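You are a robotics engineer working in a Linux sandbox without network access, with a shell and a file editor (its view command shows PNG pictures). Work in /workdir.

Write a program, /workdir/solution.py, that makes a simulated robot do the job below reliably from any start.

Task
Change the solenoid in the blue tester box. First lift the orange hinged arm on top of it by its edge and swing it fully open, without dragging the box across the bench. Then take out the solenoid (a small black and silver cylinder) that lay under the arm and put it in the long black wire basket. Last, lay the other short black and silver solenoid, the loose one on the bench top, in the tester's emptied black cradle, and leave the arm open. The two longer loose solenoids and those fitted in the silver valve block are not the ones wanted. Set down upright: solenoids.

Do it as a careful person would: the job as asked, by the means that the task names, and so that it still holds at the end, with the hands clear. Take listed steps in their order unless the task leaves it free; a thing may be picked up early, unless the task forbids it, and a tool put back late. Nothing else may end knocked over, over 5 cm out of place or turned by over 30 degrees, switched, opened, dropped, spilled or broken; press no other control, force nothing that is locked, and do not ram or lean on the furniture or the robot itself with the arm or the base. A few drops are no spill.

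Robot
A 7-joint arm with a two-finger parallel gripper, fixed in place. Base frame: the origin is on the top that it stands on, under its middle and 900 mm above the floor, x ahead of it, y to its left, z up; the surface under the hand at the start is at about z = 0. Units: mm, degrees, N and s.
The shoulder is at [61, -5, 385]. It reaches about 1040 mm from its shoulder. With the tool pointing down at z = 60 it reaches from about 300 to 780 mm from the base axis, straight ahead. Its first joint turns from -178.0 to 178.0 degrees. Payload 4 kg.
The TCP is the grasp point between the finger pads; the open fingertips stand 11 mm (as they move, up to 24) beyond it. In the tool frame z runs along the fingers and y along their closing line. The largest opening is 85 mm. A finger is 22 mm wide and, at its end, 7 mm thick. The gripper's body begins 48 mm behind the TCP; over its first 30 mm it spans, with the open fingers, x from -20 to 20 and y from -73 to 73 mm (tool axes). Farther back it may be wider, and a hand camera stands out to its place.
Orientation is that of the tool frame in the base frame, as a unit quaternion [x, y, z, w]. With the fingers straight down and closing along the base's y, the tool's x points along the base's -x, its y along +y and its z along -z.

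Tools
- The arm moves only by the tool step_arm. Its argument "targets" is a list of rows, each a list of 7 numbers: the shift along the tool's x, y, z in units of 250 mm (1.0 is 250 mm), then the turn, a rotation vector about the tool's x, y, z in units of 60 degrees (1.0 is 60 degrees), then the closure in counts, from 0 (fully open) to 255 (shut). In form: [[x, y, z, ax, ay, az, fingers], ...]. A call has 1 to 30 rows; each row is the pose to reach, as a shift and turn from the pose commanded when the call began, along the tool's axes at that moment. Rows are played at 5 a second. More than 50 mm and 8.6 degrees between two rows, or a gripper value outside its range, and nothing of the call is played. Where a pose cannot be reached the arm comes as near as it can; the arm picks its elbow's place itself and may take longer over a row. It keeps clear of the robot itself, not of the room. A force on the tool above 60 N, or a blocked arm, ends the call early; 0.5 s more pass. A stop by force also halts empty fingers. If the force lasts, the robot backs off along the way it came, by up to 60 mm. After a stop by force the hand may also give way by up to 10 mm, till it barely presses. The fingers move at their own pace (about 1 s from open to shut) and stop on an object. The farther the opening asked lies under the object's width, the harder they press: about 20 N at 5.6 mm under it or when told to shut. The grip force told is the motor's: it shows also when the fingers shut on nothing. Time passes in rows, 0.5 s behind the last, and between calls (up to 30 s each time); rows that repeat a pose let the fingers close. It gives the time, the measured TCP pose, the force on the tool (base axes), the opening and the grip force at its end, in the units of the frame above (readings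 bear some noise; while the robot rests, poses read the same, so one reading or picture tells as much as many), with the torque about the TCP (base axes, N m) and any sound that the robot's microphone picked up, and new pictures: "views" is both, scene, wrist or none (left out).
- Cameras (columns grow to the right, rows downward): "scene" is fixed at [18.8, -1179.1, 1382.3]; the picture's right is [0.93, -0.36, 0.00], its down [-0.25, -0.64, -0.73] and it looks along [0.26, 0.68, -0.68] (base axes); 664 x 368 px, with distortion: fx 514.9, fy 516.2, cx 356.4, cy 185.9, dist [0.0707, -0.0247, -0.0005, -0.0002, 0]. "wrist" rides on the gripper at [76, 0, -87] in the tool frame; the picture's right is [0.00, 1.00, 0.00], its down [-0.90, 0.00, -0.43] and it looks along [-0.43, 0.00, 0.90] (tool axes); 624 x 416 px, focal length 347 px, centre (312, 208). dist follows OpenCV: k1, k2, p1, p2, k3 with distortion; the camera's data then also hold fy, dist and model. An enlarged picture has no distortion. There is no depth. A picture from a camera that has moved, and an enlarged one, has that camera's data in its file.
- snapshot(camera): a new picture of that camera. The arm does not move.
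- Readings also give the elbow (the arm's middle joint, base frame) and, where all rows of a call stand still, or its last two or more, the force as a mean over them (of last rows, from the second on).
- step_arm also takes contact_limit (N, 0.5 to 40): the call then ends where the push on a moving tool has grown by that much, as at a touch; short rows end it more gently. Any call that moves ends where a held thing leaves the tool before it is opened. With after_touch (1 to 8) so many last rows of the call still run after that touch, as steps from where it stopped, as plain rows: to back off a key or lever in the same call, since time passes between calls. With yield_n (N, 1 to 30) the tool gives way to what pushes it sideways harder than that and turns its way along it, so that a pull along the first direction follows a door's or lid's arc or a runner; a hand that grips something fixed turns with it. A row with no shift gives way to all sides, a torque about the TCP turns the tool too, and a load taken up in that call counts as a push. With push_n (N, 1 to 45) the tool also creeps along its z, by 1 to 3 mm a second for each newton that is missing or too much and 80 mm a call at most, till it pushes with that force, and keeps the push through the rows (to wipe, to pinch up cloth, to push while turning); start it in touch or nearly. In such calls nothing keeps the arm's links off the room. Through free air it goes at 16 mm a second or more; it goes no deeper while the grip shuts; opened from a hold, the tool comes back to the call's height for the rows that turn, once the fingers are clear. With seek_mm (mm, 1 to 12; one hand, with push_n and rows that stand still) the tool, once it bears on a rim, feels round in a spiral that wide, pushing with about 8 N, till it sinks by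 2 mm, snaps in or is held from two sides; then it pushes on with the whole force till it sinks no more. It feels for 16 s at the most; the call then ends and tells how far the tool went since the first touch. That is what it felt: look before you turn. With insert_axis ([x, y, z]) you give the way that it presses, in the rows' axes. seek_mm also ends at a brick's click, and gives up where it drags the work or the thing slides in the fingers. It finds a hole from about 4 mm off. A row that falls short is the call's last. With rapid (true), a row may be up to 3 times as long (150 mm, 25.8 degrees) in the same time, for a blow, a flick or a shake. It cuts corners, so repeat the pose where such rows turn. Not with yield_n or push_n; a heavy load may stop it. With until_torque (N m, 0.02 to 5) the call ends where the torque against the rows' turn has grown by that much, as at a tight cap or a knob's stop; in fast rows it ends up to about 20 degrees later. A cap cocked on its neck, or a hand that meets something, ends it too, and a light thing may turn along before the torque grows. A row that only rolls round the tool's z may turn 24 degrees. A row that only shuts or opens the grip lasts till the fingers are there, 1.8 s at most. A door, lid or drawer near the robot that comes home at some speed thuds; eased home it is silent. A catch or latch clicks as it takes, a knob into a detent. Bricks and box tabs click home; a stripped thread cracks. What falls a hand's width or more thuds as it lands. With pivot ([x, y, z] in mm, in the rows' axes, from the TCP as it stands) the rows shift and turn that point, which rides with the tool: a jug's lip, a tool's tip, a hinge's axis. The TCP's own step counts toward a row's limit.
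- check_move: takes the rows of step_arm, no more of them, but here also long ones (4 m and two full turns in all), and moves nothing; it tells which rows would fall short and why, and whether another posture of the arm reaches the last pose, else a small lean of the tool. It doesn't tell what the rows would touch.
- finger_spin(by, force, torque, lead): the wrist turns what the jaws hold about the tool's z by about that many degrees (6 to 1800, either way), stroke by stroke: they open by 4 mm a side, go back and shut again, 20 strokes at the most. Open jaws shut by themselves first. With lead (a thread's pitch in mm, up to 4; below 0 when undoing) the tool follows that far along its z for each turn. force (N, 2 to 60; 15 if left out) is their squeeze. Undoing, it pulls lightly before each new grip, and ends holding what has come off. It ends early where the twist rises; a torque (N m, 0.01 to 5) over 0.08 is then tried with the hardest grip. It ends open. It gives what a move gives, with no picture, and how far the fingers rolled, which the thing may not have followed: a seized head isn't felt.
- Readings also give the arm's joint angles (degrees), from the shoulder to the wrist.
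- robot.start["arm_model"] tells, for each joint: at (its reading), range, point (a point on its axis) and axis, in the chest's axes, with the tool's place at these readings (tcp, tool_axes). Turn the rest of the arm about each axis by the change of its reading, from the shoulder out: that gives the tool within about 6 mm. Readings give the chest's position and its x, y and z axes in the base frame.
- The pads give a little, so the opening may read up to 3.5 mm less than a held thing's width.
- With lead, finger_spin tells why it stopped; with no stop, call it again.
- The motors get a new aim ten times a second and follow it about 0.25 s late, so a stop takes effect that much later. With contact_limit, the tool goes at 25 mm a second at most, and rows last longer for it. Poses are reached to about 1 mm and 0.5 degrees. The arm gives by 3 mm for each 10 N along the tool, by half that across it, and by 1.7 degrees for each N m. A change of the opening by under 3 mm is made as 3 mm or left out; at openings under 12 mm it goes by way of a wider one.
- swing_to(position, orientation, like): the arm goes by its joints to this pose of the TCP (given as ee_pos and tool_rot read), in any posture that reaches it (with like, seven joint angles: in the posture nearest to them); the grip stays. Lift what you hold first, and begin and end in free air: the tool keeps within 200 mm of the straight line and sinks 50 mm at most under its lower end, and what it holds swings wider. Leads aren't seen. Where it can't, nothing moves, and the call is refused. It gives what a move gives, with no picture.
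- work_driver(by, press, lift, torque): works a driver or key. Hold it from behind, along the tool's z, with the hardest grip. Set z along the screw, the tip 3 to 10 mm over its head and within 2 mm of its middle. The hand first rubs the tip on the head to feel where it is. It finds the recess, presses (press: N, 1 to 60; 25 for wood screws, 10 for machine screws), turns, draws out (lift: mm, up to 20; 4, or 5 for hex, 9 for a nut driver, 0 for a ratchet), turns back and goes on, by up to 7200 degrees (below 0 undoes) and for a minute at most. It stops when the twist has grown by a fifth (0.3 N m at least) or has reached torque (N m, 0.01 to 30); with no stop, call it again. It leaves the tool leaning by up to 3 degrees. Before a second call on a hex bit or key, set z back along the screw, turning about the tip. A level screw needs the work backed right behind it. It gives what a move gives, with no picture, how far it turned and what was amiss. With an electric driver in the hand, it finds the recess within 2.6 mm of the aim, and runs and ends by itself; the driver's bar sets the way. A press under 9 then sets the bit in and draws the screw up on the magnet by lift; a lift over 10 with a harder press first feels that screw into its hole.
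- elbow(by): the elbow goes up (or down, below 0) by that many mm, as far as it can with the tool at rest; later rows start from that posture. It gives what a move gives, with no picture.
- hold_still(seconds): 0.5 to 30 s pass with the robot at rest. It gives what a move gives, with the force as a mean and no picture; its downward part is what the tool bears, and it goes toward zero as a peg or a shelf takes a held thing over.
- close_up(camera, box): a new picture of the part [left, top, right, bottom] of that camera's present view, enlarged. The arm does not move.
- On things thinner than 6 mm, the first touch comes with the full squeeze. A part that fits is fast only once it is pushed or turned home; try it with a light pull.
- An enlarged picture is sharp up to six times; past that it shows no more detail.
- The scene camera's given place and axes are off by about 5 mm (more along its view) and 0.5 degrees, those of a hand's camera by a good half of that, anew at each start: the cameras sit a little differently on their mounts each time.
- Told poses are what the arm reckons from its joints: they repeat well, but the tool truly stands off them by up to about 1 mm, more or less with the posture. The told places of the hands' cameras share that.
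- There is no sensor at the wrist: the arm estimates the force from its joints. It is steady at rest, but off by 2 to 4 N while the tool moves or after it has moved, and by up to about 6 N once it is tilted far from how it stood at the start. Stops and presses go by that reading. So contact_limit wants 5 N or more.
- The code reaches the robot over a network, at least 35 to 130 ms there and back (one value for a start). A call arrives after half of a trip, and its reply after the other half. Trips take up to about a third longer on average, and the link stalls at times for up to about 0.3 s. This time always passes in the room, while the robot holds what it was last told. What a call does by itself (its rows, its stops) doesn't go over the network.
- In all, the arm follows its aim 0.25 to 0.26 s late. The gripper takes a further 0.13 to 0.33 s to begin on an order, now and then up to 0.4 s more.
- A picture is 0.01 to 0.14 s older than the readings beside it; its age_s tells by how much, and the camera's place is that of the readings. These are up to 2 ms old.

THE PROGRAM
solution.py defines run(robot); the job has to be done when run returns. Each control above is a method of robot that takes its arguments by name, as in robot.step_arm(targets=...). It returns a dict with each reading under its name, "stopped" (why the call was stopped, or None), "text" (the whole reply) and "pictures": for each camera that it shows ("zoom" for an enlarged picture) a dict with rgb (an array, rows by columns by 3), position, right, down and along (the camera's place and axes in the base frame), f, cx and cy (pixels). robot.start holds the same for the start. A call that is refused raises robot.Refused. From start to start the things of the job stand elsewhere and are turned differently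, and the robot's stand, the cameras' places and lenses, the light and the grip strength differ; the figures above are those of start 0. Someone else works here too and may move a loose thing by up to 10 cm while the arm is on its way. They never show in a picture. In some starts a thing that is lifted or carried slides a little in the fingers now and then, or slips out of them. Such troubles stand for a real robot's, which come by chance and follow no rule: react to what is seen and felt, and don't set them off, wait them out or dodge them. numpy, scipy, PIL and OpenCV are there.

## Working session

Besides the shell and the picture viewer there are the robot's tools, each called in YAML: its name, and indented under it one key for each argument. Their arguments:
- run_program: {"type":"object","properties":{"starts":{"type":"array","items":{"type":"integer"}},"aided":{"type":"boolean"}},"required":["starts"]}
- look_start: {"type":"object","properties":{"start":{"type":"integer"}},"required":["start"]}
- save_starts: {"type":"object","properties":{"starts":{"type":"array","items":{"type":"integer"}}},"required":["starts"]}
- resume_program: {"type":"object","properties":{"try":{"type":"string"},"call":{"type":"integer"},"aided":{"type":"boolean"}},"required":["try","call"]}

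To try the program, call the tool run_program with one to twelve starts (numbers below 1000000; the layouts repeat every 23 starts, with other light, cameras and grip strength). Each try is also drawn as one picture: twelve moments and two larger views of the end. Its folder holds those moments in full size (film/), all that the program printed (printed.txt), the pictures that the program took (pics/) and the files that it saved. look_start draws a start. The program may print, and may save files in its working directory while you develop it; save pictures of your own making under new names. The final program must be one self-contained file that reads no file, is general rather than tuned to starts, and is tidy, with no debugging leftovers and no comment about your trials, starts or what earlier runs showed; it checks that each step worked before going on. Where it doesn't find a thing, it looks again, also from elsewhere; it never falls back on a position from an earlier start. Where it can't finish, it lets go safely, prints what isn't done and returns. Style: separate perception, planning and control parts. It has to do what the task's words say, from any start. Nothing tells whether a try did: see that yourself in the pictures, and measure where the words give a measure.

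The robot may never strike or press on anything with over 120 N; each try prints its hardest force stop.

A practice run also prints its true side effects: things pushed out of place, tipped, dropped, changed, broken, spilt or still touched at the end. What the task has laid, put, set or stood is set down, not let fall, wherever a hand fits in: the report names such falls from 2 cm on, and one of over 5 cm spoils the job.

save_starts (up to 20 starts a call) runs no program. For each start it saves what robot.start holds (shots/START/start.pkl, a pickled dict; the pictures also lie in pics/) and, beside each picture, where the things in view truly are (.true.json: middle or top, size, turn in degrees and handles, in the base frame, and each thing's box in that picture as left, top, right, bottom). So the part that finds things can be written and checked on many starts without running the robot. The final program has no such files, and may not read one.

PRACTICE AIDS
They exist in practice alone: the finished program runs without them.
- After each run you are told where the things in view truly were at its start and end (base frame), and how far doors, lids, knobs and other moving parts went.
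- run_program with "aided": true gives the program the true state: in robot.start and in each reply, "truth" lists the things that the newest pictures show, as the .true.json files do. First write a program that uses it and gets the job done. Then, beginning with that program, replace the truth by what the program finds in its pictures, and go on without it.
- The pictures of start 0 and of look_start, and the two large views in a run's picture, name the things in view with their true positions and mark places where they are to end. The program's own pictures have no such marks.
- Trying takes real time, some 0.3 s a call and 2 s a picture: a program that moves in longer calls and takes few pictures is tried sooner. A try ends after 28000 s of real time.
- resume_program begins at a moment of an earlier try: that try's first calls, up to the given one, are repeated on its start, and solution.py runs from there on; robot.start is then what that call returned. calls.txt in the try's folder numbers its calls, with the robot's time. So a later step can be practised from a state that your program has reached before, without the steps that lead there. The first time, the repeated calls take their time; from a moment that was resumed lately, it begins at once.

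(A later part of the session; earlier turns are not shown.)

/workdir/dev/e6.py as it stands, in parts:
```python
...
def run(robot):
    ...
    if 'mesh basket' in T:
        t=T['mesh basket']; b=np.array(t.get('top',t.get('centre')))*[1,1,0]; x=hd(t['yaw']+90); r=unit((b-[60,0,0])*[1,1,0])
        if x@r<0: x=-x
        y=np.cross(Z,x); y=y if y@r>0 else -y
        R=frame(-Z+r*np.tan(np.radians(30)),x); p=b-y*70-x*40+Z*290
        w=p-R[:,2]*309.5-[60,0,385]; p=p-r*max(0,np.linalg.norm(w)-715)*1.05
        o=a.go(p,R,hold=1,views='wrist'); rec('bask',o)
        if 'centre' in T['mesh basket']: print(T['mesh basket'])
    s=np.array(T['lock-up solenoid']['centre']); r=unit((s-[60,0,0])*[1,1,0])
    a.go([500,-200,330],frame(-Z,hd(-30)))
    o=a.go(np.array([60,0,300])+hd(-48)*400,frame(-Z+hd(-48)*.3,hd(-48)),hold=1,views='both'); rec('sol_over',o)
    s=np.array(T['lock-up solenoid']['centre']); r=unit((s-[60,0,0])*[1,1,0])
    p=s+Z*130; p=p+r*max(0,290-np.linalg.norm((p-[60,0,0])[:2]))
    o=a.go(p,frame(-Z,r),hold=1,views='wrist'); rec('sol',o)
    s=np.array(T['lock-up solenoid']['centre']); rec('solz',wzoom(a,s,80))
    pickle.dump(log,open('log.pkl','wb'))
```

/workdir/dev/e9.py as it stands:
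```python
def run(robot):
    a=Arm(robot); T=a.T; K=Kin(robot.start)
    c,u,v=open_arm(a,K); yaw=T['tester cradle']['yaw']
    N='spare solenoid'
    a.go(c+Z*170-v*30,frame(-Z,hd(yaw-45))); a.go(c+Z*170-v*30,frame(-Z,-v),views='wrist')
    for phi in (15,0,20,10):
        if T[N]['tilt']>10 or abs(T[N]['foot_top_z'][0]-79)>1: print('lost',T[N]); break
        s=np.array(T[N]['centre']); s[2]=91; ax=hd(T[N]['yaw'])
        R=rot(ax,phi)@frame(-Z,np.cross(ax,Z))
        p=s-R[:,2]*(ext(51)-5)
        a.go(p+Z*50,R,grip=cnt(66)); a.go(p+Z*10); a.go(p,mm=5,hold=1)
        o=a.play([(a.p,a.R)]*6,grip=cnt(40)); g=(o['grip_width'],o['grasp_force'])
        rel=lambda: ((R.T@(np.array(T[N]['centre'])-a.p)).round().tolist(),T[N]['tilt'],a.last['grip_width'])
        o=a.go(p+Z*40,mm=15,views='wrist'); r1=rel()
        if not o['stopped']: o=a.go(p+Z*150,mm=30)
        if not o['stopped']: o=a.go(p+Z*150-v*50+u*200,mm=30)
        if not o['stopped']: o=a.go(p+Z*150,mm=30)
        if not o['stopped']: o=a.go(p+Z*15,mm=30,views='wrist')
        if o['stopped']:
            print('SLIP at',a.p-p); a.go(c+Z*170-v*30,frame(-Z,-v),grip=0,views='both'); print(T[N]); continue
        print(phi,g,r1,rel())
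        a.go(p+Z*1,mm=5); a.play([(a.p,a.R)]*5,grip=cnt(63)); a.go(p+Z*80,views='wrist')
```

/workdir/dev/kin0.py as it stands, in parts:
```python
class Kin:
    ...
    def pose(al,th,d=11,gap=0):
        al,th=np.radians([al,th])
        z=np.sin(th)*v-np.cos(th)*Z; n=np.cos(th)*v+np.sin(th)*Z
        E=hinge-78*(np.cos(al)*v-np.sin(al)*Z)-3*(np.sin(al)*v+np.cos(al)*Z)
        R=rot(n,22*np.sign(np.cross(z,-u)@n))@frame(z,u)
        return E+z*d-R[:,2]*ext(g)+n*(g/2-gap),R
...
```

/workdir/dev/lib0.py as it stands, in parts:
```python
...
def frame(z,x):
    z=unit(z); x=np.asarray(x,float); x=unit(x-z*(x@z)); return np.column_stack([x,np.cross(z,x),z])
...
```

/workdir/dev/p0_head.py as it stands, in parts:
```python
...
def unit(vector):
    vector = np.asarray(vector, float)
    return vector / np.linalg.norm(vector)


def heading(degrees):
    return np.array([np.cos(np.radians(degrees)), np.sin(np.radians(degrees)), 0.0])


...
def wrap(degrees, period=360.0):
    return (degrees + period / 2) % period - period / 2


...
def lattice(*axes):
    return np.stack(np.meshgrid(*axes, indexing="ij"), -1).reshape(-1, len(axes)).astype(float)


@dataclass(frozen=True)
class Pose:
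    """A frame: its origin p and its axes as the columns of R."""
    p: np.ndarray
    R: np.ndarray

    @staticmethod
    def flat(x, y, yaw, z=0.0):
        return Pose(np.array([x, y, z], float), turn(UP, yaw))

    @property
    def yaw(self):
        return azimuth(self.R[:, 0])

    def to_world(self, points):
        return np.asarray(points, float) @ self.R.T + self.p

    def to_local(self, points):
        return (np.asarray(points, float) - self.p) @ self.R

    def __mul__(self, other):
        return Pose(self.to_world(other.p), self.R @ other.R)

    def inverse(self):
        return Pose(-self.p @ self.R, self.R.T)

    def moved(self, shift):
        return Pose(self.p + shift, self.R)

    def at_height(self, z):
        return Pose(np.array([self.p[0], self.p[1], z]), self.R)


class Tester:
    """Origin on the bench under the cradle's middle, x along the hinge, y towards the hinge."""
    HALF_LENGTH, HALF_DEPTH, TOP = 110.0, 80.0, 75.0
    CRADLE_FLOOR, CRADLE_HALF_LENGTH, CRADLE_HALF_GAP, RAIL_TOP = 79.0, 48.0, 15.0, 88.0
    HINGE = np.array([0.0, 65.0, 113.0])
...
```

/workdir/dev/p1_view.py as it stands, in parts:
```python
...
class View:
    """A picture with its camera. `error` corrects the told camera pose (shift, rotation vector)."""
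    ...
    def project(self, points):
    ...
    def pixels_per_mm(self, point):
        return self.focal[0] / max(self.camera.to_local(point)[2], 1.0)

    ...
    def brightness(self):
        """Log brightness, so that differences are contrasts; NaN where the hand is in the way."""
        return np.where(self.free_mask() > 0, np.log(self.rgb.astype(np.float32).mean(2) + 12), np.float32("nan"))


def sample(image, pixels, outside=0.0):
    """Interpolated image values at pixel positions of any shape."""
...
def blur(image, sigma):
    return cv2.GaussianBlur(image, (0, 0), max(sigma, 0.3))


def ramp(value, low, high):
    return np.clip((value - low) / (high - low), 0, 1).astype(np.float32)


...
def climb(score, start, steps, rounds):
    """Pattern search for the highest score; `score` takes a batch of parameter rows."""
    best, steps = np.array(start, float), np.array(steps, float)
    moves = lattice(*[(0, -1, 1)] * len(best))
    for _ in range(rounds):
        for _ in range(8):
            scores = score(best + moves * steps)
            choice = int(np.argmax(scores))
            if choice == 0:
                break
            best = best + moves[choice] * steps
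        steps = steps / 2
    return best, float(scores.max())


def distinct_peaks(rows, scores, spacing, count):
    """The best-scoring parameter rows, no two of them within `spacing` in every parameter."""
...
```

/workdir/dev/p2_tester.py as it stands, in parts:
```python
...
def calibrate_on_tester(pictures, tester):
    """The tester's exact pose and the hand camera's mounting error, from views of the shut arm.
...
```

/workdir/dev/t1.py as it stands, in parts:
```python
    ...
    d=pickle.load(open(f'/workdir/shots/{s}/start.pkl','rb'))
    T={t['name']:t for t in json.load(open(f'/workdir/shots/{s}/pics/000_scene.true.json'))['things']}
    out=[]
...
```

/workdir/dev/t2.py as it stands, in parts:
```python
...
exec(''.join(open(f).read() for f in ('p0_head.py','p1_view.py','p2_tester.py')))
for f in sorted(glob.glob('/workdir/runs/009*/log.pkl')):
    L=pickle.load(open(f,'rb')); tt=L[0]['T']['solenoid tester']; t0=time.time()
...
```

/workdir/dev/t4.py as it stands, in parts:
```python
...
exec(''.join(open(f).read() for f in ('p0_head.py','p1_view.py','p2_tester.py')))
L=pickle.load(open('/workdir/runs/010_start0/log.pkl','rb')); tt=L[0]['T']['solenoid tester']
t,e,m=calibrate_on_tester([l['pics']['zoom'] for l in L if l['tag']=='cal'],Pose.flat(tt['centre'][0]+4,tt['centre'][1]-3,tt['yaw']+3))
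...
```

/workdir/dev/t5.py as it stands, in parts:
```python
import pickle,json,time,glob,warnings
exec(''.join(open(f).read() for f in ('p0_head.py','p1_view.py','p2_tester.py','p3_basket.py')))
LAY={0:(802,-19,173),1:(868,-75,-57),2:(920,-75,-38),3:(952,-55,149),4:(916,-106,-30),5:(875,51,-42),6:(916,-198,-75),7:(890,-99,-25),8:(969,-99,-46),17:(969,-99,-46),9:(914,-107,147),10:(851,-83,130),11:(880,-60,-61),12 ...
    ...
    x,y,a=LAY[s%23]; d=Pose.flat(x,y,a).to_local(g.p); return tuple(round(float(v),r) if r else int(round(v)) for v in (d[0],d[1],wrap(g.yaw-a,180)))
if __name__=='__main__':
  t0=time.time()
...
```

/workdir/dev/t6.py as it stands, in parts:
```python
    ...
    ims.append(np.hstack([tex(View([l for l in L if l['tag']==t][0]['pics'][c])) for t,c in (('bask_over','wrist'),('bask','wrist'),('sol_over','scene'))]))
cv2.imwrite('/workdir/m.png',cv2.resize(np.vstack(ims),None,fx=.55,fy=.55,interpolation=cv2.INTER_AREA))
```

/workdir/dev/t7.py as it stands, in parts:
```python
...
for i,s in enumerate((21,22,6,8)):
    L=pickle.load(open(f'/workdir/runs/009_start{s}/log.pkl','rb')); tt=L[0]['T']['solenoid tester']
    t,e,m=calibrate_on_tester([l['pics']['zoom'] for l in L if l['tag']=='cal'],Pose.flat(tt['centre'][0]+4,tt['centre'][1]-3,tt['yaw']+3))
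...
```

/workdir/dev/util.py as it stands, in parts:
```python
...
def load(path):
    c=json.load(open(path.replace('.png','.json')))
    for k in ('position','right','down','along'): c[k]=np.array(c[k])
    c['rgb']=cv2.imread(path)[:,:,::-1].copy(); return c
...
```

```bash
cd /workdir/dev; python3 - <<'E'
s=open('p0_head.py').read().rstrip('\n')
s+='''


@dataclass(frozen=True)
class Solenoid:
    """Origin on the axis under the connector block, x towards the nozzle's tip, z towards the block.

    It is upright when it lies with the block on top."""
    name: str
    tip: float
    collars: tuple
    RADIUS, BACK, FRONT, NOZZLE_RADIUS = 12.0, -28.3, 6.0, 5.2
    BLOCK_LENGTH, BLOCK_TOP, BAR_SPACING = 10.0, 18.0, 8.2

    @property
    def length(self):
        return self.tip - self.BACK

    @property
    def middle(self):
        return np.array([(self.tip + self.BACK) / 2, 0.0, 0.0])


OLD = Solenoid("old solenoid", 22.7, ((8.5, 12.0), (18.6, 22.2)))
NEW = Solenoid("new solenoid", 25.7, ((14.0, 19.0), (23.0, 25.2)))


def roll_of(pose):
    """How far a lying solenoid is rolled about its axis from upright."""
    return np.degrees(np.arctan2(pose.R[2, 1], pose.R[2, 2]))


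def tilt_of(pose):
    return np.degrees(np.arccos(np.clip(pose.R[2, 2], -1, 1)))


'''
open('p0_head.py','w').write(s)
s=open('p1_view.py').read()
s=s.replace("moves = lattice(*[(0, -1, 1)] * len(best))","moves = lattice(*[(0, -1, 1) if step else (0,) for step in steps])")
open('p1_view.py','w').write(s)
E
cat > p4_sol.py <<'E'
# ---- the solenoids --------------------------------------------------------------------

def warm_map(view):
    """Near 1 on gold and copper."""
    red, _, blue = blur(view.rgb.astype(np.float32), 0.8).transpose(2, 0, 1)
    return ramp((red - blue) / (red + blue + 20), 0.08, 0.17) * ramp(red, 70, 130)


class SolenoidMatcher:
    """Scores poses of a solenoid in one view, by edges `softness` mm wide and by its black, bright and gold parts."""

    def __init__(self, view, kind, near, softness):
        self.view, self.kind, self.softness = view, kind, softness
        sigma = 0.55 * softness * view.pixels_per_mm(near)
        self.light, self.warm = blur(view.brightness(), sigma), blur(warm_map(view), sigma)

    def seen(self, image, points, origins, axes):
        return sample(image, self.view.project(origins[:, None] + points @ axes.transpose(0, 2, 1)), np.nan)

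    def edge(self, points, outward, origins, axes):
        """Brightness outside less that inside, along an edge: (m, n)."""
        step = self.softness * np.asarray(outward, float)
        return np.nan_to_num(self.seen(self.light, points + step, origins, axes)
                             - self.seen(self.light, points - step, origins, axes))

    def body(self, origins, axes):
        """The score of the round parts, which look the same at any roll."""
        kind, axis = self.kind, axes[:, :, 0]
        to_eye = self.view.camera.p - origins
        side = np.cross(to_eye, axis)
        side /= np.linalg.norm(side, axis=1, keepdims=True)
        facing = np.stack([axis, side, np.cross(axis, side)], -1)
        end_on = np.ones((len(axis), 1, 3))
        end_on[:, 0, 2] = np.sign((to_eye * axis).sum(1))
        firm = lambda contrast: (np.abs(contrast) / (np.abs(contrast) + 0.35))
        darker = lambda contrast: firm(contrast) * np.where(contrast > 0, 1.0, 0.5)
        arc = lambda x, radius: np.array([[x, radius * np.sin(a), radius * np.cos(a)] for a in np.linspace(-1, 1, 7)])

        flanks = [self.edge(lattice(np.linspace(kind.BACK + 3, 2, 9), [sign * kind.RADIUS], [0]), [0, sign, 0], origins, facing)
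                  for sign in (-1, 1)]
        flanks = sum(darker(flank.reshape(-1, 3, 3).mean(2)).mean(1) for flank in flanks) / 2
        back = firm(self.edge(arc(kind.BACK, kind.RADIUS - 0.5), [-1, 0, 0], origins, facing * end_on)).mean(1)
        tip = firm(self.edge(arc(kind.tip, kind.NOZZLE_RADIUS - 0.5) * [1, 1, -1], [1, 0, 0], origins, facing * end_on).mean(1))
        collars = sum(firm(self.edge(lattice(np.linspace(*collar, 3), [sign * kind.NOZZLE_RADIUS], [0]), [0, sign, 0],
                                     origins, facing).mean(1)) for collar in kind.collars for sign in (-1, 1)) / 4
        can = self.seen(self.light, np.vstack([arc(x, kind.RADIUS) for x in np.linspace(kind.BACK + 3, -10, 4)]), origins, facing)
        nozzle = self.seen(self.light, lattice(np.linspace(10, kind.tip - 1.5, 6), (-2, 0, 2), [4]), origins, facing)
        black = np.nan_to_num(ramp(can, 5.2, 4.4), nan=0.4).mean(1)
        bright = np.nan_to_num(ramp(nozzle, 4.2, 5.2), nan=0.4).mean(1)
        return 1.5 * flanks + 0.7 * back + 0.5 * tip + 0.8 * collars + 2.5 * black * bright

    def block(self, origins, axes):
        """The score of the connector block's gold bars and copper tabs, which tell the roll."""
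        kind, half = self.kind, self.kind.BAR_SPACING / 2
        to_eye = ((self.view.camera.p - origins)[:, None] @ axes)[:, 0]
        to_eye /= np.linalg.norm(to_eye, axis=1, keepdims=True)
        top, along = kind.BLOCK_TOP + 1.1, np.linspace(-4, 1.7, 4)
        score = 0.0
        for sign in (-1, 1):
            bar, tab = lattice(along, [sign * half], [top]), np.array([[-5.2, sign * 8.4, 14.5]])
            in_sight = ramp(to_eye[:, 2] + 0.6 * np.maximum(sign * to_eye[:, 1], 0), -0.1, 0.2)
            light = self.seen(self.light, bar, origins, axes).mean(1)
            beside = [self.seen(self.light, bar + shift, origins, axes).mean(1) for shift in ([0, -2.6, -0.6], [0, 2.6, -0.6])]
            ends = self.seen(self.light, np.array([[-6.3, sign * half, top], [4.0, sign * half, top]]), origins, axes)
            relief = ramp(np.nan_to_num(light - np.column_stack(beside + [ends]).mean(1)), 0, 1.8)
            gold = np.nan_to_num(self.seen(self.warm, bar, origins, axes)).mean(1)
            copper = np.nan_to_num(self.seen(self.warm, tab, origins, axes))[:, 0]
            score = score + (in_sight * (1.0 * relief + 0.5 * gold * np.minimum(1, 4 * relief))
                             + 0.25 * copper * (to_eye[:, 2] + sign * to_eye[:, 1] > -0.2))
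        return score


def solenoid_poses(rows, frame):
    """Origins and axes for rows of [x, y, z, yaw, pitch, roll] given in a frame."""
    return frame.to_world(rows[:, :3]), frame.R @ Rotation.from_euler("ZYX", rows[:, 3:], degrees=True).as_matrix()


def match_score(matchers, frame, block=True):
    def score(rows):
        poses = solenoid_poses(rows, frame)
        return sum(each.body(*poses) + (each.block(*poses) if block else 0) for each in matchers) / len(matchers)
    return score


def search_solenoid(view, kind, centre, radius):
    """The best fit of a solenoid lying with its axis at the level of `centre` and within `radius` of it."""
    world = Pose.flat(0, 0, 0)
    rough, medium, fine = ([SolenoidMatcher(view, kind, centre, softness)] for softness in (2.4, 1.2, 0.6))
    places = centre + lattice(np.arange(-radius, radius + 1, 3), np.arange(-radius, radius + 1, 3), [0])
    rows = np.array([[*place, yaw, 0, 0] for place in places for yaw in range(0, 360, 12)])
    origins, axes = solenoid_poses(rows, world)
    can, nozzle = (rough[0].seen(rough[0].light, np.array([[x, 0, 0.0]]), origins, axes)[:, 0] for x in (-17, 15))
    rows = rows[(can < 5.1) & (nozzle > 4.4) & (nozzle > can)]
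    if not len(rows):
        return None, 0.0
    body = match_score(rough, world, block=False)
    scores = np.concatenate([body(part) for part in np.array_split(rows, len(rows) // 4000 + 1)])
    fits = []
    for row in distinct_peaks(rows, scores, (7, 7, 1, 25, 1, 1), 8):
        row, _ = climb(body, row, (1.5, 1.5, 0, 5, 0, 0), 1)
        rolled = row + lattice((-1.5, 0, 1.5), (-1.5, 0, 1.5), [0], [0], [0], range(-120, 121, 8))
        score = match_score(medium, world)
        fits.append(climb(score, rolled[np.argmax(score(rolled))], (1, 1, 0, 3, 0, 4), 2))
    row, value = climb(match_score(fine, world), max(fits, key=lambda fit: fit[1])[0], (0.5, 0.5, 0, 1.5, 0, 2), 2)
    origins, axes = solenoid_poses(row[None], world)
    return Pose(origins[0], axes[0]), value


def refine_solenoid(views, kind, pose, steps):
    """Follow the fit from `pose` in these views; `steps` frees shifts and turns along its own axes."""
    row = np.zeros(6)
    for softness in (2.0, 1.0, 0.6):
        matchers = [SolenoidMatcher(view, kind, pose.p, softness) for view in views]
        row, value = climb(match_score(matchers, pose), row, np.array(steps) * softness, 2)
    origins, axes = solenoid_poses(row[None], pose)
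    return Pose(origins[0], axes[0]), value


E
cat > t8.py <<'E'
import pickle,json,time,glob,warnings,sys
warnings.simplefilter('ignore')
exec(''.join(open('/workdir/dev/'+f).read() for f in ('p0_head.py','p1_view.py','p2_tester.py','p3_basket.py','p4_sol.py')))
def draw(v,pose,kind,txt=''):
    im=np.ascontiguousarray(v.rgb[:,:,::-1]); 
    if pose is not None:
      A=np.linspace(0,2*np.pi,25)
      for x,r in ((kind.BACK,12),(kind.FRONT,12),(kind.tip,5.2)):
        cv2.polylines(im,[(v.project(pose.to_world(np.c_[A*0+x,r*np.cos(A),r*np.sin(A)]))*16).astype(np.int32)],False,(0,255,0),1,16,4)
      for s in (-1,1): cv2.polylines(im,[(v.project(pose.to_world([[-5,s*4.1-1.6,19.2],[2.7,s*4.1-1.6,19.2],[2.7,s*4.1+1.6,19.2],[-5,s*4.1+1.6,19.2]]))*16).astype(np.int32)],True,(255,0,0),1,16,4)
    cv2.putText(im,txt,(4,22),0,.7,(0,255,255),2); return im
def mont(ims,cols,sc):
    ims=[cv2.resize(i,None,fx=sc,fy=sc,interpolation=cv2.INTER_AREA) for i in ims]
    h=max(i.shape[0] for i in ims); w=max(i.shape[1] for i in ims)
    ims=[cv2.copyMakeBorder(i,0,h-i.shape[0],0,w-i.shape[1],0) for i in ims]
    while len(ims)%cols: ims.append(ims[0]*0)
    cv2.imwrite('/workdir/m.png',np.vstack([np.hstack(ims[i:i+cols]) for i in range(0,len(ims),cols)]))
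if __name__=='__main__':
  ims=[]
  for f in sorted(glob.glob('/workdir/runs/009*/log.pkl'))+['/workdir/runs/010_start0/log.pkl']:
    L=pickle.load(open(f,'rb')); tt=L[0]['T']['solenoid tester']
    t,e,m=calibrate_on_tester([l['pics']['zoom'] for l in L if l['tag']=='cal'],Pose.flat(tt['centre'][0]+4,tt['centre'][1]-3,tt['yaw']+3))
    for l in L:
        if l['tag'] not in ('solz','spare'): continue
        kind,other,N,z=(NEW,OLD,'lock-up solenoid',12) if l['tag']=='solz' else (OLD,NEW,'spare solenoid',91)
        T=l['T'][N]; c=np.array([*T['centre'][:2],z]); v=View(l['pics']['zoom'],e); t0=time.time()
        p,s=search_solenoid(v,kind,c,35); dt=time.time()-t0; p2,s2=search_solenoid(v,other,c,35)
        print(f[-14:-8],(p.to_world(kind.middle)-c).round(1),round(wrap(p.yaw-T['yaw'],180),1),round(roll_of(p),1),round(s,2),round(s2,2),round(dt,1)); ims.append(draw(v,p,kind))
  mont(ims,4,.6)
E
python3 t8.py
```

```text
tart21 [-2.4 -0.5  0. ] 0.3 -2.0 6.33 6.41 0.3
tart22 [-3.  -1.2  0. ] 1.0 0.0 6.69 6.81 0.3
start6 [-0.3 -1.4  0. ] -0.2 -1.0 7.47 7.45 0.3
start8 [ 0.4 -2.5  0. ] -0.0 -1.0 7.46 7.56 0.3
start0 [-0.2  0.5  0. ] -0.5 -2.0 6.9 6.06 0.3
start0 [ 0.8 -0.5  0. ] -0.8 -2.0 6.57 5.75 0.3
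start0 [1.  0.5 0. ] -0.5 -3.0 6.29 5.27 0.3
start0 [0.3 1.3 0. ] -0.8 -1.0 7.34 6.39 0.3
```

View /workdir/m.png

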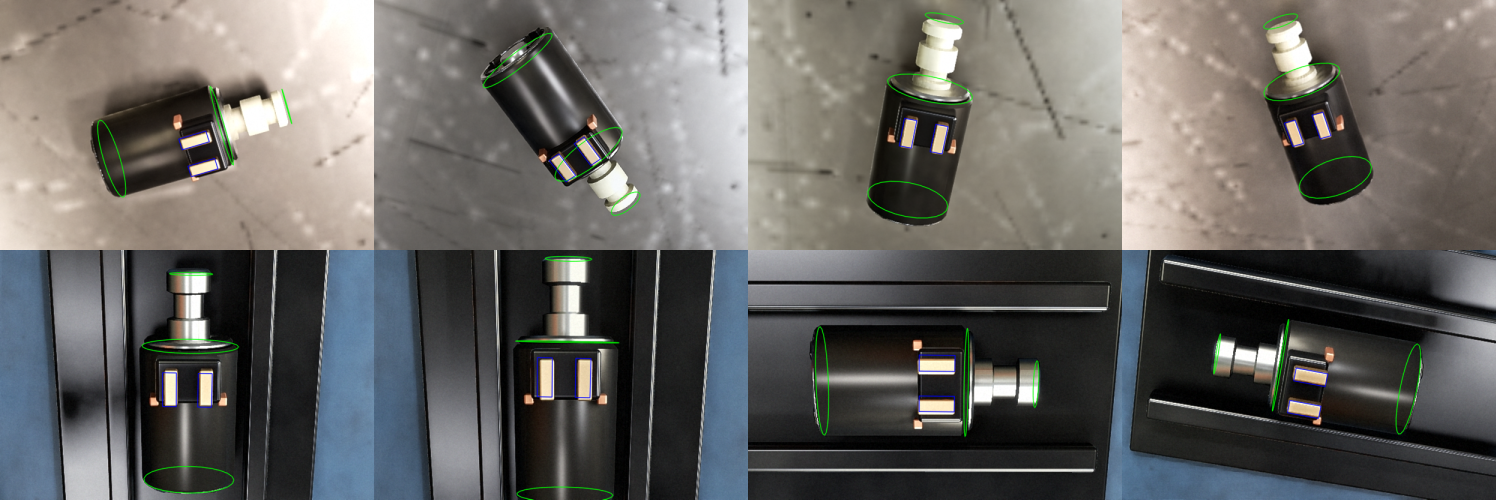

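```bash
cd /workdir/dev; python3 - <<'E'
s=open('p0_head.py').read()
s=s.replace('''    name: str
    tip: float''','''    name: str
    back: float
    tip: float''').replace("RADIUS, BACK, FRONT, NOZZLE_RADIUS = 12.0, -28.3, 6.0, 5.2","RADIUS, FRONT, NOZZLE_RADIUS = 12.0, 6.0, 5.2").replace("self.BACK","self.back")
s=s.replace('"old solenoid", 22.7','"old solenoid", -28.3, 22.7').replace('"new solenoid", 25.7, ((14.0, 19.0), (23.0, 25.2))','"new solenoid", -30.0, 24.0, ((13.0, 17.5), (21.5, 23.5))')
open('p0_head.py','w').write(s)
E
sed -i 's/kind\.BACK/kind.back/g' p4_sol.py t8.py
cat > t9.py <<'E'
from t8 import *
D={NEW.name:[],OLD.name:[]}
for f in sorted(glob.glob('/workdir/runs/009*/log.pkl'))+['/workdir/runs/010_start0/log.pkl']:
    L=pickle.load(open(f,'rb')); tt=L[0]['T']['solenoid tester']
    t,e,m=calibrate_on_tester([l['pics']['zoom'] for l in L if l['tag']=='cal'],Pose.flat(tt['centre'][0]+4,tt['centre'][1]-3,tt['yaw']+3))
    for l in L:
        if l['tag'] not in ('solz','spare'): continue
        kind,N,z=(NEW,'lock-up solenoid',12) if l['tag']=='solz' else (OLD,'spare solenoid',91)
        T=l['T'][N]; c=np.array([*T['centre'][:2],z]); v=View(l['pics']['zoom'],e)
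        p,s=search_solenoid(v,kind,c,35); D[kind.name].append((v,p)); print((p.to_world(kind.middle)-c).round(1),round(s,2),round(search_solenoid(v,OLD if kind is NEW else NEW,c,35)[1],2))
for kind in (NEW,OLD):
    for name,vals in (('back',np.arange(-32,-26.4,.5)),('tip',np.arange(21,26.6,.5))):
        print(kind.name,name,[(float(x),round(float(np.mean([SolenoidMatcher(v,replace(kind,**{name:x}),p.p,.6).body(p.p[None],p.R[None])[0] for v,p in D[kind.name]])),2)) for x in vals])
    out=[]
    for x in np.arange(8,25,1.):
        r=[]
        for v,p in D[kind.name]:
            m=SolenoidMatcher(v,kind,p.p,.6); ax=p.R[:,0]; sd=unit(np.cross(v.camera.p-p.p,ax)); F=np.stack([ax,sd,np.cross(ax,sd)],-1)
            r+=[abs(m.edge(np.array([[x,sg*5.2,0]]),[0,sg,0],p.p[None],F[None])[0,0]) for sg in (-1,1)]
        out.append((int(x),round(float(np.mean(r)),2)))
    print(out)
E
python3 t9.py
```

```text
[-1.4  0.6  0. ] 6.69 6.41
[-1.7 -0.1  0. ] 6.71 6.81
[-1.5 -0.1  0. ] 8.05 7.45
[-1.2 -1.2  0. ] 8.16 7.56
[-0.2  0.5  0. ] 6.9 6.36
[ 0.8 -0.5  0. ] 6.57 6.35
[1.  0.5 0. ] 6.29 6.34
[0.3 1.3 0. ] 7.34 6.9
new solenoid back [(-32.0, 4.05), (-31.5, 4.23), (-31.0, 4.38), (-30.5, 4.4), (-30.0, 4.34), (-29.5, 4.09), (-29.0, 4.07), (-28.5, 4.07), (-28.0, 4.04), (-27.5, 4.03), (-27.0, 4.0), (-26.5, 3.99)]
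new solenoid tip [(21.0, 4.24), (21.5, 4.23), (22.0, 4.32), (22.5, 4.31), (23.0, 4.25), (23.5, 4.24), (24.0, 4.34), (24.5, 4.38), (25.0, 4.3), (25.5, 4.2), (26.0, 4.16), (26.5, 4.16)]
[(8, 0.52), (9, 0.51), (10, 0.26), (11, 0.1), (12, 0.55), (13, 0.75), (14, 0.71), (15, 0.71), (16, 0.68), (17, 0.66), (18, 0.5), (19, 0.28), (20, 0.1), (21, 0.32), (22, 0.43), (23, 0.39), (24, 0.37)]
old solenoid back [(-32.0, 3.73), (-31.5, 3.79), (-31.0, 3.83), (-30.5, 3.85), (-30.0, 3.86), (-29.5, 3.9), (-29.0, 3.95), (-28.5, 3.99), (-28.0, 3.97), (-27.5, 3.88), (-27.0, 3.84), (-26.5, 3.82)]
old solenoid tip [(21.0, 3.53), (21.5, 3.52), (22.0, 3.69), (22.5, 3.93), (23.0, 4.02), (23.5, 3.98), (24.0, 3.77), (24.5, 3.4), (25.0, 3.23), (25.5, 3.28), (26.0, 3.35), (26.5, 3.39)]
[(8, 0.81), (9, 0.97), (10, 0.92), (11, 0.85), (12, 0.46), (13, 0.13), (14, 0.06), (15, 0.1), (16, 0.11), (17, 0.12), (18, 0.2), (19, 0.63), (20, 0.71), (21, 0.71), (22, 0.7), (23, 0.31), (24, 0.08)]
```

```bash
cd /workdir/dev; python3 - <<'E'
s=open('p0_head.py').read()
s=s.replace("    collars: tuple","    nozzle: tuple  # (from, to, radius) of its plain stretches")
s=s.replace('-28.3, 22.7, ((8.5, 12.0), (18.6, 22.2)))','-28.3, 22.9, ((8.5, 11.3, 5.2), (13.2, 17.5, 3.3), (19.0, 22.2, 5.2)))').replace('-30.0, 24.0, ((13.0, 17.5), (21.5, 23.5)))','-30.3, 24.2, ((12.8, 15.0, 5.2), (15.0, 17.3, 5.2), (21.8, 23.6, 5.0)))')
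open('p0_head.py','w').write(s)
s=open('p4_sol.py').read()
a=s.index("        collars = sum("); b=s.index("        can = self.seen")
s=s[:a]+'''        steps = sum(firm(self.edge(lattice(np.linspace(start, end, 3), [sign * radius], [0]), [0, sign, 0], origins, facing)
                         .mean(1)) for start, end, radius in kind.nozzle for sign in (-1, 1)) / 6
'''+s[b:].replace("0.8 * collars","1.0 * steps")
s+='''def dark_spots(view, level):
    """Places at this level where something dark and about a solenoid's size lies, likeliest first."""
    span = np.arange(-960, 961, 4.0)
    places = lattice(span, span, [level])
    light = sample(blur(view.brightness(), 0.6), view.project(places), np.nan).reshape(len(span), -1)
    light = blur(light, 1.2)
    ring = np.sort([np.roll(light, np.round(10 * heading(angle)[:2]).astype(int), (0, 1)) for angle in range(0, 360, 30)], 0)
    contrast = np.nan_to_num(ring[2] - light - 0.5 * np.maximum(light - 4.2, 0)).ravel()
    distance = np.hypot(places[:, 0], places[:, 1])
    likely = (contrast > 0.15) & (distance > 150) & (distance < 950)
    return distinct_peaks(places[likely], contrast[likely], (45, 45, 1), 8)


'''
open('p4_sol.py','w').write(s)
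E
python3 t9.py | head -8
cat > t10.py <<'E'
from t8 import *
t0=time.time()
for s in range(40):
    d=pickle.load(open(f'/workdir/shots/{s}/start.pkl','rb')); out=[]
    for c in ('scene','wrist'):
        T={t['name']:t for t in json.load(open(f'/workdir/shots/{s}/pics/000_{c}.true.json'))['things']}
        if 'lock-up solenoid' not in T: out.append('-'); continue
        P=dark_spots(View(d['pictures'][c]),12); e=[np.linalg.norm((p-T['lock-up solenoid']['centre'])[:2]) for p in P]
        out.append('%d/%d:%d'%(np.argmin(e),len(P),min(e)) if e else 'none')
    print(s,*out,end=' | ')
print(time.time()-t0)
E
python3 t10.py
```

```text
[-1.5  0.8  0. ] 6.92 6.36
[-2. -0.  0.] 6.95 6.82
[-1.5 -0.   0. ] 8.29 7.47
[-1.2 -1.2  0. ] 8.37 7.66
[-0.1  0.4  0. ] 7.13 6.36
[ 0.9 -0.6  0. ] 6.79 6.3
[1.1 0.4 0. ] 6.5 6.38
[0.4 1.2 0. ] 7.57 6.9
0 4/8:254 0/8:31 | 1 1/8:74 4/8:355 | 2 0/8:3 3/8:170 | 3 3/8:57 4/8:321 | 4 0/8:34 5/8:296 | 5 3/8:14 2/8:15 | 6 7/8:240 3/8:220 | 7 0/8:34 5/8:341 | 8 1/8:22 7/8:221 | 9 7/8:19 4/8:250 | 10 1/8:63 7/8:324 | 11 7/8:67 0/8:14 | 12 3/8:6 6/8:387 | 13 4/8:267 3/8:340 | 14 5/8:125 5/8:18 | 15 0/8:62 5/8:331 | 16 1/8:578 3/8:382 | 17 0/8:7 6/8:170 | 18 2/8:20 5/8:246 | 19 0/8:25 1/8:6 | 20 0/8:10 5/8:154 | 21 0/8:17 0/8:15 | 22 7/8:18 0/8:16 | 23 0/8:15 3/8:188 | 24 3/8:47 4/8:334 | 25 5/8:11 6/8:196 | 26 3/8:64 6/8:352 | 27 1/8:26 3/8:297 | 28 5/8:10 4/8:191 | 29 5/8:45 7/8:153 | 30 4/8:8 3/8:286 | 31 0/8:22 4/8:252 | 32 5/8:14 3/8:15 | 33 6/8:547 7/8:297 | 34 3/8:72 4/8:435 | 35 0/8:15 2/8:232 | 36 1/8:58 4/8:9 | 37 7/8:247 3/8:147 | 38 4/8:212 6/8:354 | 39 5/8:22 7/8:289 | 3.166273832321167
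```

```bash
cd /workdir/dev; cat > t11.py <<'E'
from t8 import *
ims=[]
for s in (0,1,3,6,10,11,13,14,15,16,26,33,34,37,38):
    d=pickle.load(open(f'/workdir/shots/{s}/start.pkl','rb'))
    T={t['name']:t for t in json.load(open(f'/workdir/shots/{s}/pics/000_scene.true.json'))['things']}['lock-up solenoid']
    v=View(d['pictures']['scene']); u=v.project(T['centre']); im=np.ascontiguousarray(v.rgb[:,:,::-1])
    print(s,u.round(),T.get('box'))
    cv2.circle(im,tuple(u.round().astype(int)),2,(0,255,0),-1)
    for p in dark_spots(v,12): cv2.circle(im,tuple(v.project(p).round().astype(int)),12,(0,0,255),1)
    im=cv2.copyMakeBorder(im,60,60,70,70,0); x,y=np.clip(u.round().astype(int),0,[664,368]); im=cv2.resize(im[y:y+120,x:x+140],None,fx=2,fy=2); cv2.putText(im,str(s),(4,20),0,.6,(0,255,255)); ims.append(im)
mont(ims,5,1)
E
python3 t11.py
```

```text
0 [336. 271.] [328, 259, 337, 275]
1 [310. 328.] [300, 318, 322, 335]
3 [213. 298.] [205, 293, 229, 304]
6 [164. 306.] [152, 295, 169, 317]
10 [333. 326.] [320, 316, 335, 340]
11 [255. 290.] [245, 286, 260, 299]
13 [181. 331.] [174, 318, 189, 346]
14 [277. 334.] [277, 322, 289, 350]
15 [189. 327.] [175, 314, 206, 333]
16 [362. 325.] [354, 322, 375, 335]
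26 [214. 299.] [209, 296, 232, 308]
33 [333. 326.] [326, 319, 339, 340]
34 [382. 301.] [364, 298, 382, 308]
37 [300. 306.] [296, 301, 308, 324]
38 [204. 287.] [191, 283, 212, 294]
```

View /workdir/m.png

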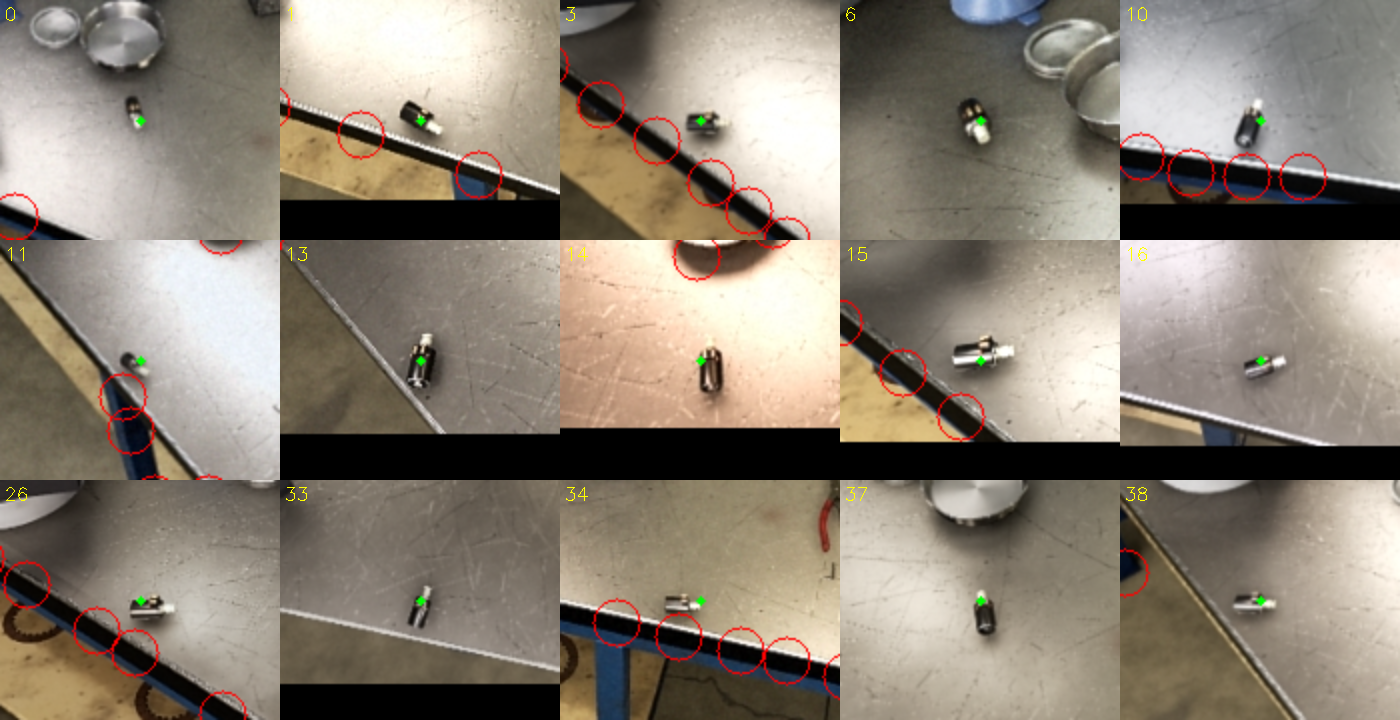

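```bash
cd /workdir/dev; python3 - <<'E'
s=open('p4_sol.py').read()
a=s.index("def dark_spots")
s=s[:a]+'''def small_things(view, level):
    """Places at this level where a lone, partly dark thing of about a solenoid's size lies, likeliest first."""
    span = np.arange(-960, 961, 3.0)
    places = lattice(span, span, [level])
    light = sample(view.brightness(), view.project(places), np.nan).reshape(len(span), -1)
    ground = cv2.medianBlur((np.nan_to_num(light) * 44).astype(np.uint8), 27) / np.float32(44)
    dark = blur(np.clip(ground - light - 0.1, 0, 0.7), 2.5)
    busy = blur(np.clip(np.abs(ground - light) - 0.1, 0, 0.7), 2.0)
    ring = np.nan_to_num([np.roll(busy, np.round(15 * heading(angle)[:2]).astype(int), (0, 1))
                          for angle in range(0, 360, 15)], nan=0.1)
    lone = np.nan_to_num(np.minimum(dark, 0.35) - 0.7 * np.minimum(ring[:12], ring[12:]).max(0) - 1.2 * ring.mean(0)).ravel()
    distance = np.hypot(places[:, 0], places[:, 1])
    likely = (lone > 0.03) & (distance > 150) & (distance < 950)
    return distinct_peaks(places[likely], lone[likely], (45, 45, 1), 8)


'''
open('p4_sol.py','w').write(s)
E
sed -i 's/dark_spots/small_things/' t10.py t11.py; sed -i "s/if 'lock-up solenoid' not in T:/if 'box' not in T.get('lock-up solenoid',{}):/" t10.py; python3 t10.py
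```

```text
0 0/8:38 1/8:129 | 1 4/8:422 - | 2 0/8:10 - | 3 2/8:16 - | 4 2/8:18 - | 5 1/8:6 2/8:7 | 6 4/8:31 5/8:159 | 7 3/8:14 - | 8 0/8:7 - | 9 1/8:4 - | 10 3/8:13 - | 11 6/8:275 2/8:18 | 12 1/8:1 - | 13 1/8:4 - | 14 1/8:20 0/8:11 | 15 5/8:11 - | 16 7/8:297 - | 17 2/8:4 6/8:105 | 18 0/8:8 - | 19 1/8:1 0/8:1 | 20 0/8:16 - | 21 0/8:5 0/8:14 | 22 0/8:7 0/8:14 | 23 2/8:10 - | 24 3/8:382 - | 25 0/8:4 - | 26 2/8:17 - | 27 0/8:16 - | 28 0/8:17 - | 29 0/8:37 6/8:117 | 30 0/8:11 - | 31 0/8:5 - | 32 0/8:19 0/8:12 | 33 4/8:423 - | 34 7/8:248 - | 35 0/8:5 - | 36 5/8:211 6/8:12 | 37 1/8:31 2/8:152 | 38 4/8:222 - | 39 4/8:18 - | 4.676682949066162
```

```bash
cd /workdir/dev; python3 - <<'E'
s=open('p4_sol.py').read()
a=s.index("def small_things")
s=s[:a]+'''def small_things(view, level):
    """Places at this level where a lone, partly black thing of about a can's size lies, likeliest first."""
    span = np.arange(-960, 961, 3.0)
    places = lattice(span, span, [level])
    light = sample(view.brightness(), view.project(places), np.nan).reshape(len(span), -1)
    darkest = cv2.blur(cv2.erode(light, np.ones((4, 4))), (5, 5))
    around = cv2.blur(cv2.erode(light, np.ones((2, 2))), (3, 3))
    shifted = lambda angle, mm: np.roll(around, np.round(mm / 3 * heading(angle)[:2]).astype(int), (0, 1))
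    near = np.array([shifted(angle, 27) for angle in range(0, 360, 30)])
    far = np.array([shifted(angle, 39) for angle in range(0, 360, 15)])
    lone = np.fmin(np.fmin(near[:6], near[6:]).max(0), np.sort(far, 0)[2]) - np.maximum(darkest, 3.3)
    lone = np.nan_to_num(np.minimum(lone, 0.9) - 0.5 * np.abs(far - np.median(far, 0)).mean(0)).ravel()
    distance = np.hypot(places[:, 0], places[:, 1])
    likely = (lone > 0.15) & (distance > 150) & (distance < 950)
    return distinct_peaks(places[likely], lone[likely], (45, 45, 1), 8)


'''
open('p4_sol.py','w').write(s)
E
python3 t10.py
```

```text
0 none none | 1 none - | 2 none - | 3 none - | 4 none - | 5 none none | 6 none none | 7 none - | 8 none - | 9 none - | 10 none - | 11 1/8:857 none | 12 none - | 13 none - | 14 none none | 15 none - | 16 none - | 17 none none | 18 none - | 19 none none | 20 none - | 21 none none | 22 1/8:538 none | 23 none - | 24 none - | 25 none - | 26 none - | 27 none - | 28 none - | 29 2/8:466 none | 30 none - | 31 none - | 32 none none | 33 none - | 34 none - | 35 none - | 36 0/4:1222 none | 37 none none | 38 3/7:1036 - | 39 none - | 7.630385637283325
```

```bash
cd /workdir/dev; python3 - <<'E'
s=open('p4_sol.py').read()
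s=s.replace("    darkest = cv2.blur(","    light = np.nan_to_num(light, nan=float(np.nanmedian(view.brightness())))\n    darkest = cv2.blur(")
s=s.replace("np.fmin(np.fmin(","np.minimum(np.minimum(").replace("lone = np.nan_to_num(np.minimum(lone, 0.9)","lone = (np.minimum(lone, 0.9)")
open('p4_sol.py','w').write(s)
E
python3 t10.py
```

```text
0 2/8:44 3/8:19 | 1 5/8:192 - | 2 0/8:9 - | 3 1/8:8 - | 4 0/8:29 - | 5 6/8:8 0/8:25 | 6 1/8:27 3/8:220 | 7 0/8:20 - | 8 0/8:9 - | 9 0/8:7 - | 10 2/8:2 - | 11 2/8:26 2/8:18 | 12 0/8:1 - | 13 2/8:14 - | 14 0/8:19 0/8:14 | 15 0/8:510 - | 16 0/8:11 - | 17 3/8:7 5/8:24 | 18 0/8:5 - | 19 4/8:26 2/8:6 | 20 0/8:15 - | 21 1/8:1 2/8:20 | 22 1/8:15 1/8:25 | 23 0/8:8 - | 24 5/8:33 - | 25 0/8:25 - | 26 4/8:18 - | 27 1/8:13 - | 28 1/8:18 - | 29 1/8:43 3/8:275 | 30 0/8:18 - | 31 0/8:7 - | 32 1/8:20 0/8:14 | 33 0/8:5 - | 34 4/8:36 - | 35 0/8:9 - | 36 2/8:17 2/8:17 | 37 2/8:30 7/8:13 | 38 7/8:26 - | 39 0/8:23 - | 10.655940294265747
```

```bash
cd /workdir/dev; cat > t12.py <<'E'
from t8 import *
out=[]
for s in range(40):
    d=pickle.load(open(f'/workdir/shots/{s}/start.pkl','rb')); m=d['arm_model']
    C=Pose(np.array(d['chest position']),np.array(d['chest axes']).T); P=C.to_world(m['point']); t=C.to_world(m['tcp'])
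    tool=Pose(np.array(d['ee_pos']),Rotation.from_quat(d['tool_rot']).as_matrix()); cam=tool.inverse()*View(d['pictures']['wrist']).camera
    out.append([*P[0,:2],*P[1],np.linalg.norm(P[3]-P[1]),np.linalg.norm(P[5]-P[3]),np.linalg.norm(t-P[5]),*cam.p,*cam.R[:,2],*d['ee_pos'],d['pictures']['wrist']['f'],d['grip_width']])
out=np.array(out); np.set_printoptions(suppress=True,linewidth=200); print(out.min(0).round(2)); print(out.max(0).round(2)); print(m['range'],[k for k in d])
E
python3 t12.py
```

```text
[  59.8    -0.18   55.6    -5.58  384.5   420.75  314.34  309.5    75.6    -1.05  -86.85   -0.43   -0.      0.9   240.4  -351.6   354.8   346.6    85.  ]
[ 60.3    0.22  65.3    3.62 385.   420.95 314.5  309.5   77.5    1.07 -84.1   -0.43   0.     0.9  543.2  391.2  464.   346.6   85.3 ]
[[-175.0, 175.0], [-126.0, 126.0], [-175.0, 175.0], [2.0, 145.0], [-175.0, 175.0], [-117.0, 117.0], [-175.0, 175.0]] ['stopped', 'text', 'time_s', 'ee_pos', 'tool_rot', 'force', 'wrist_torque', 'grip_width', 'grasp_force', 'joint angles', 'elbow', 'chest position', 'chest axes', 'pictures', 'arm_model']
```

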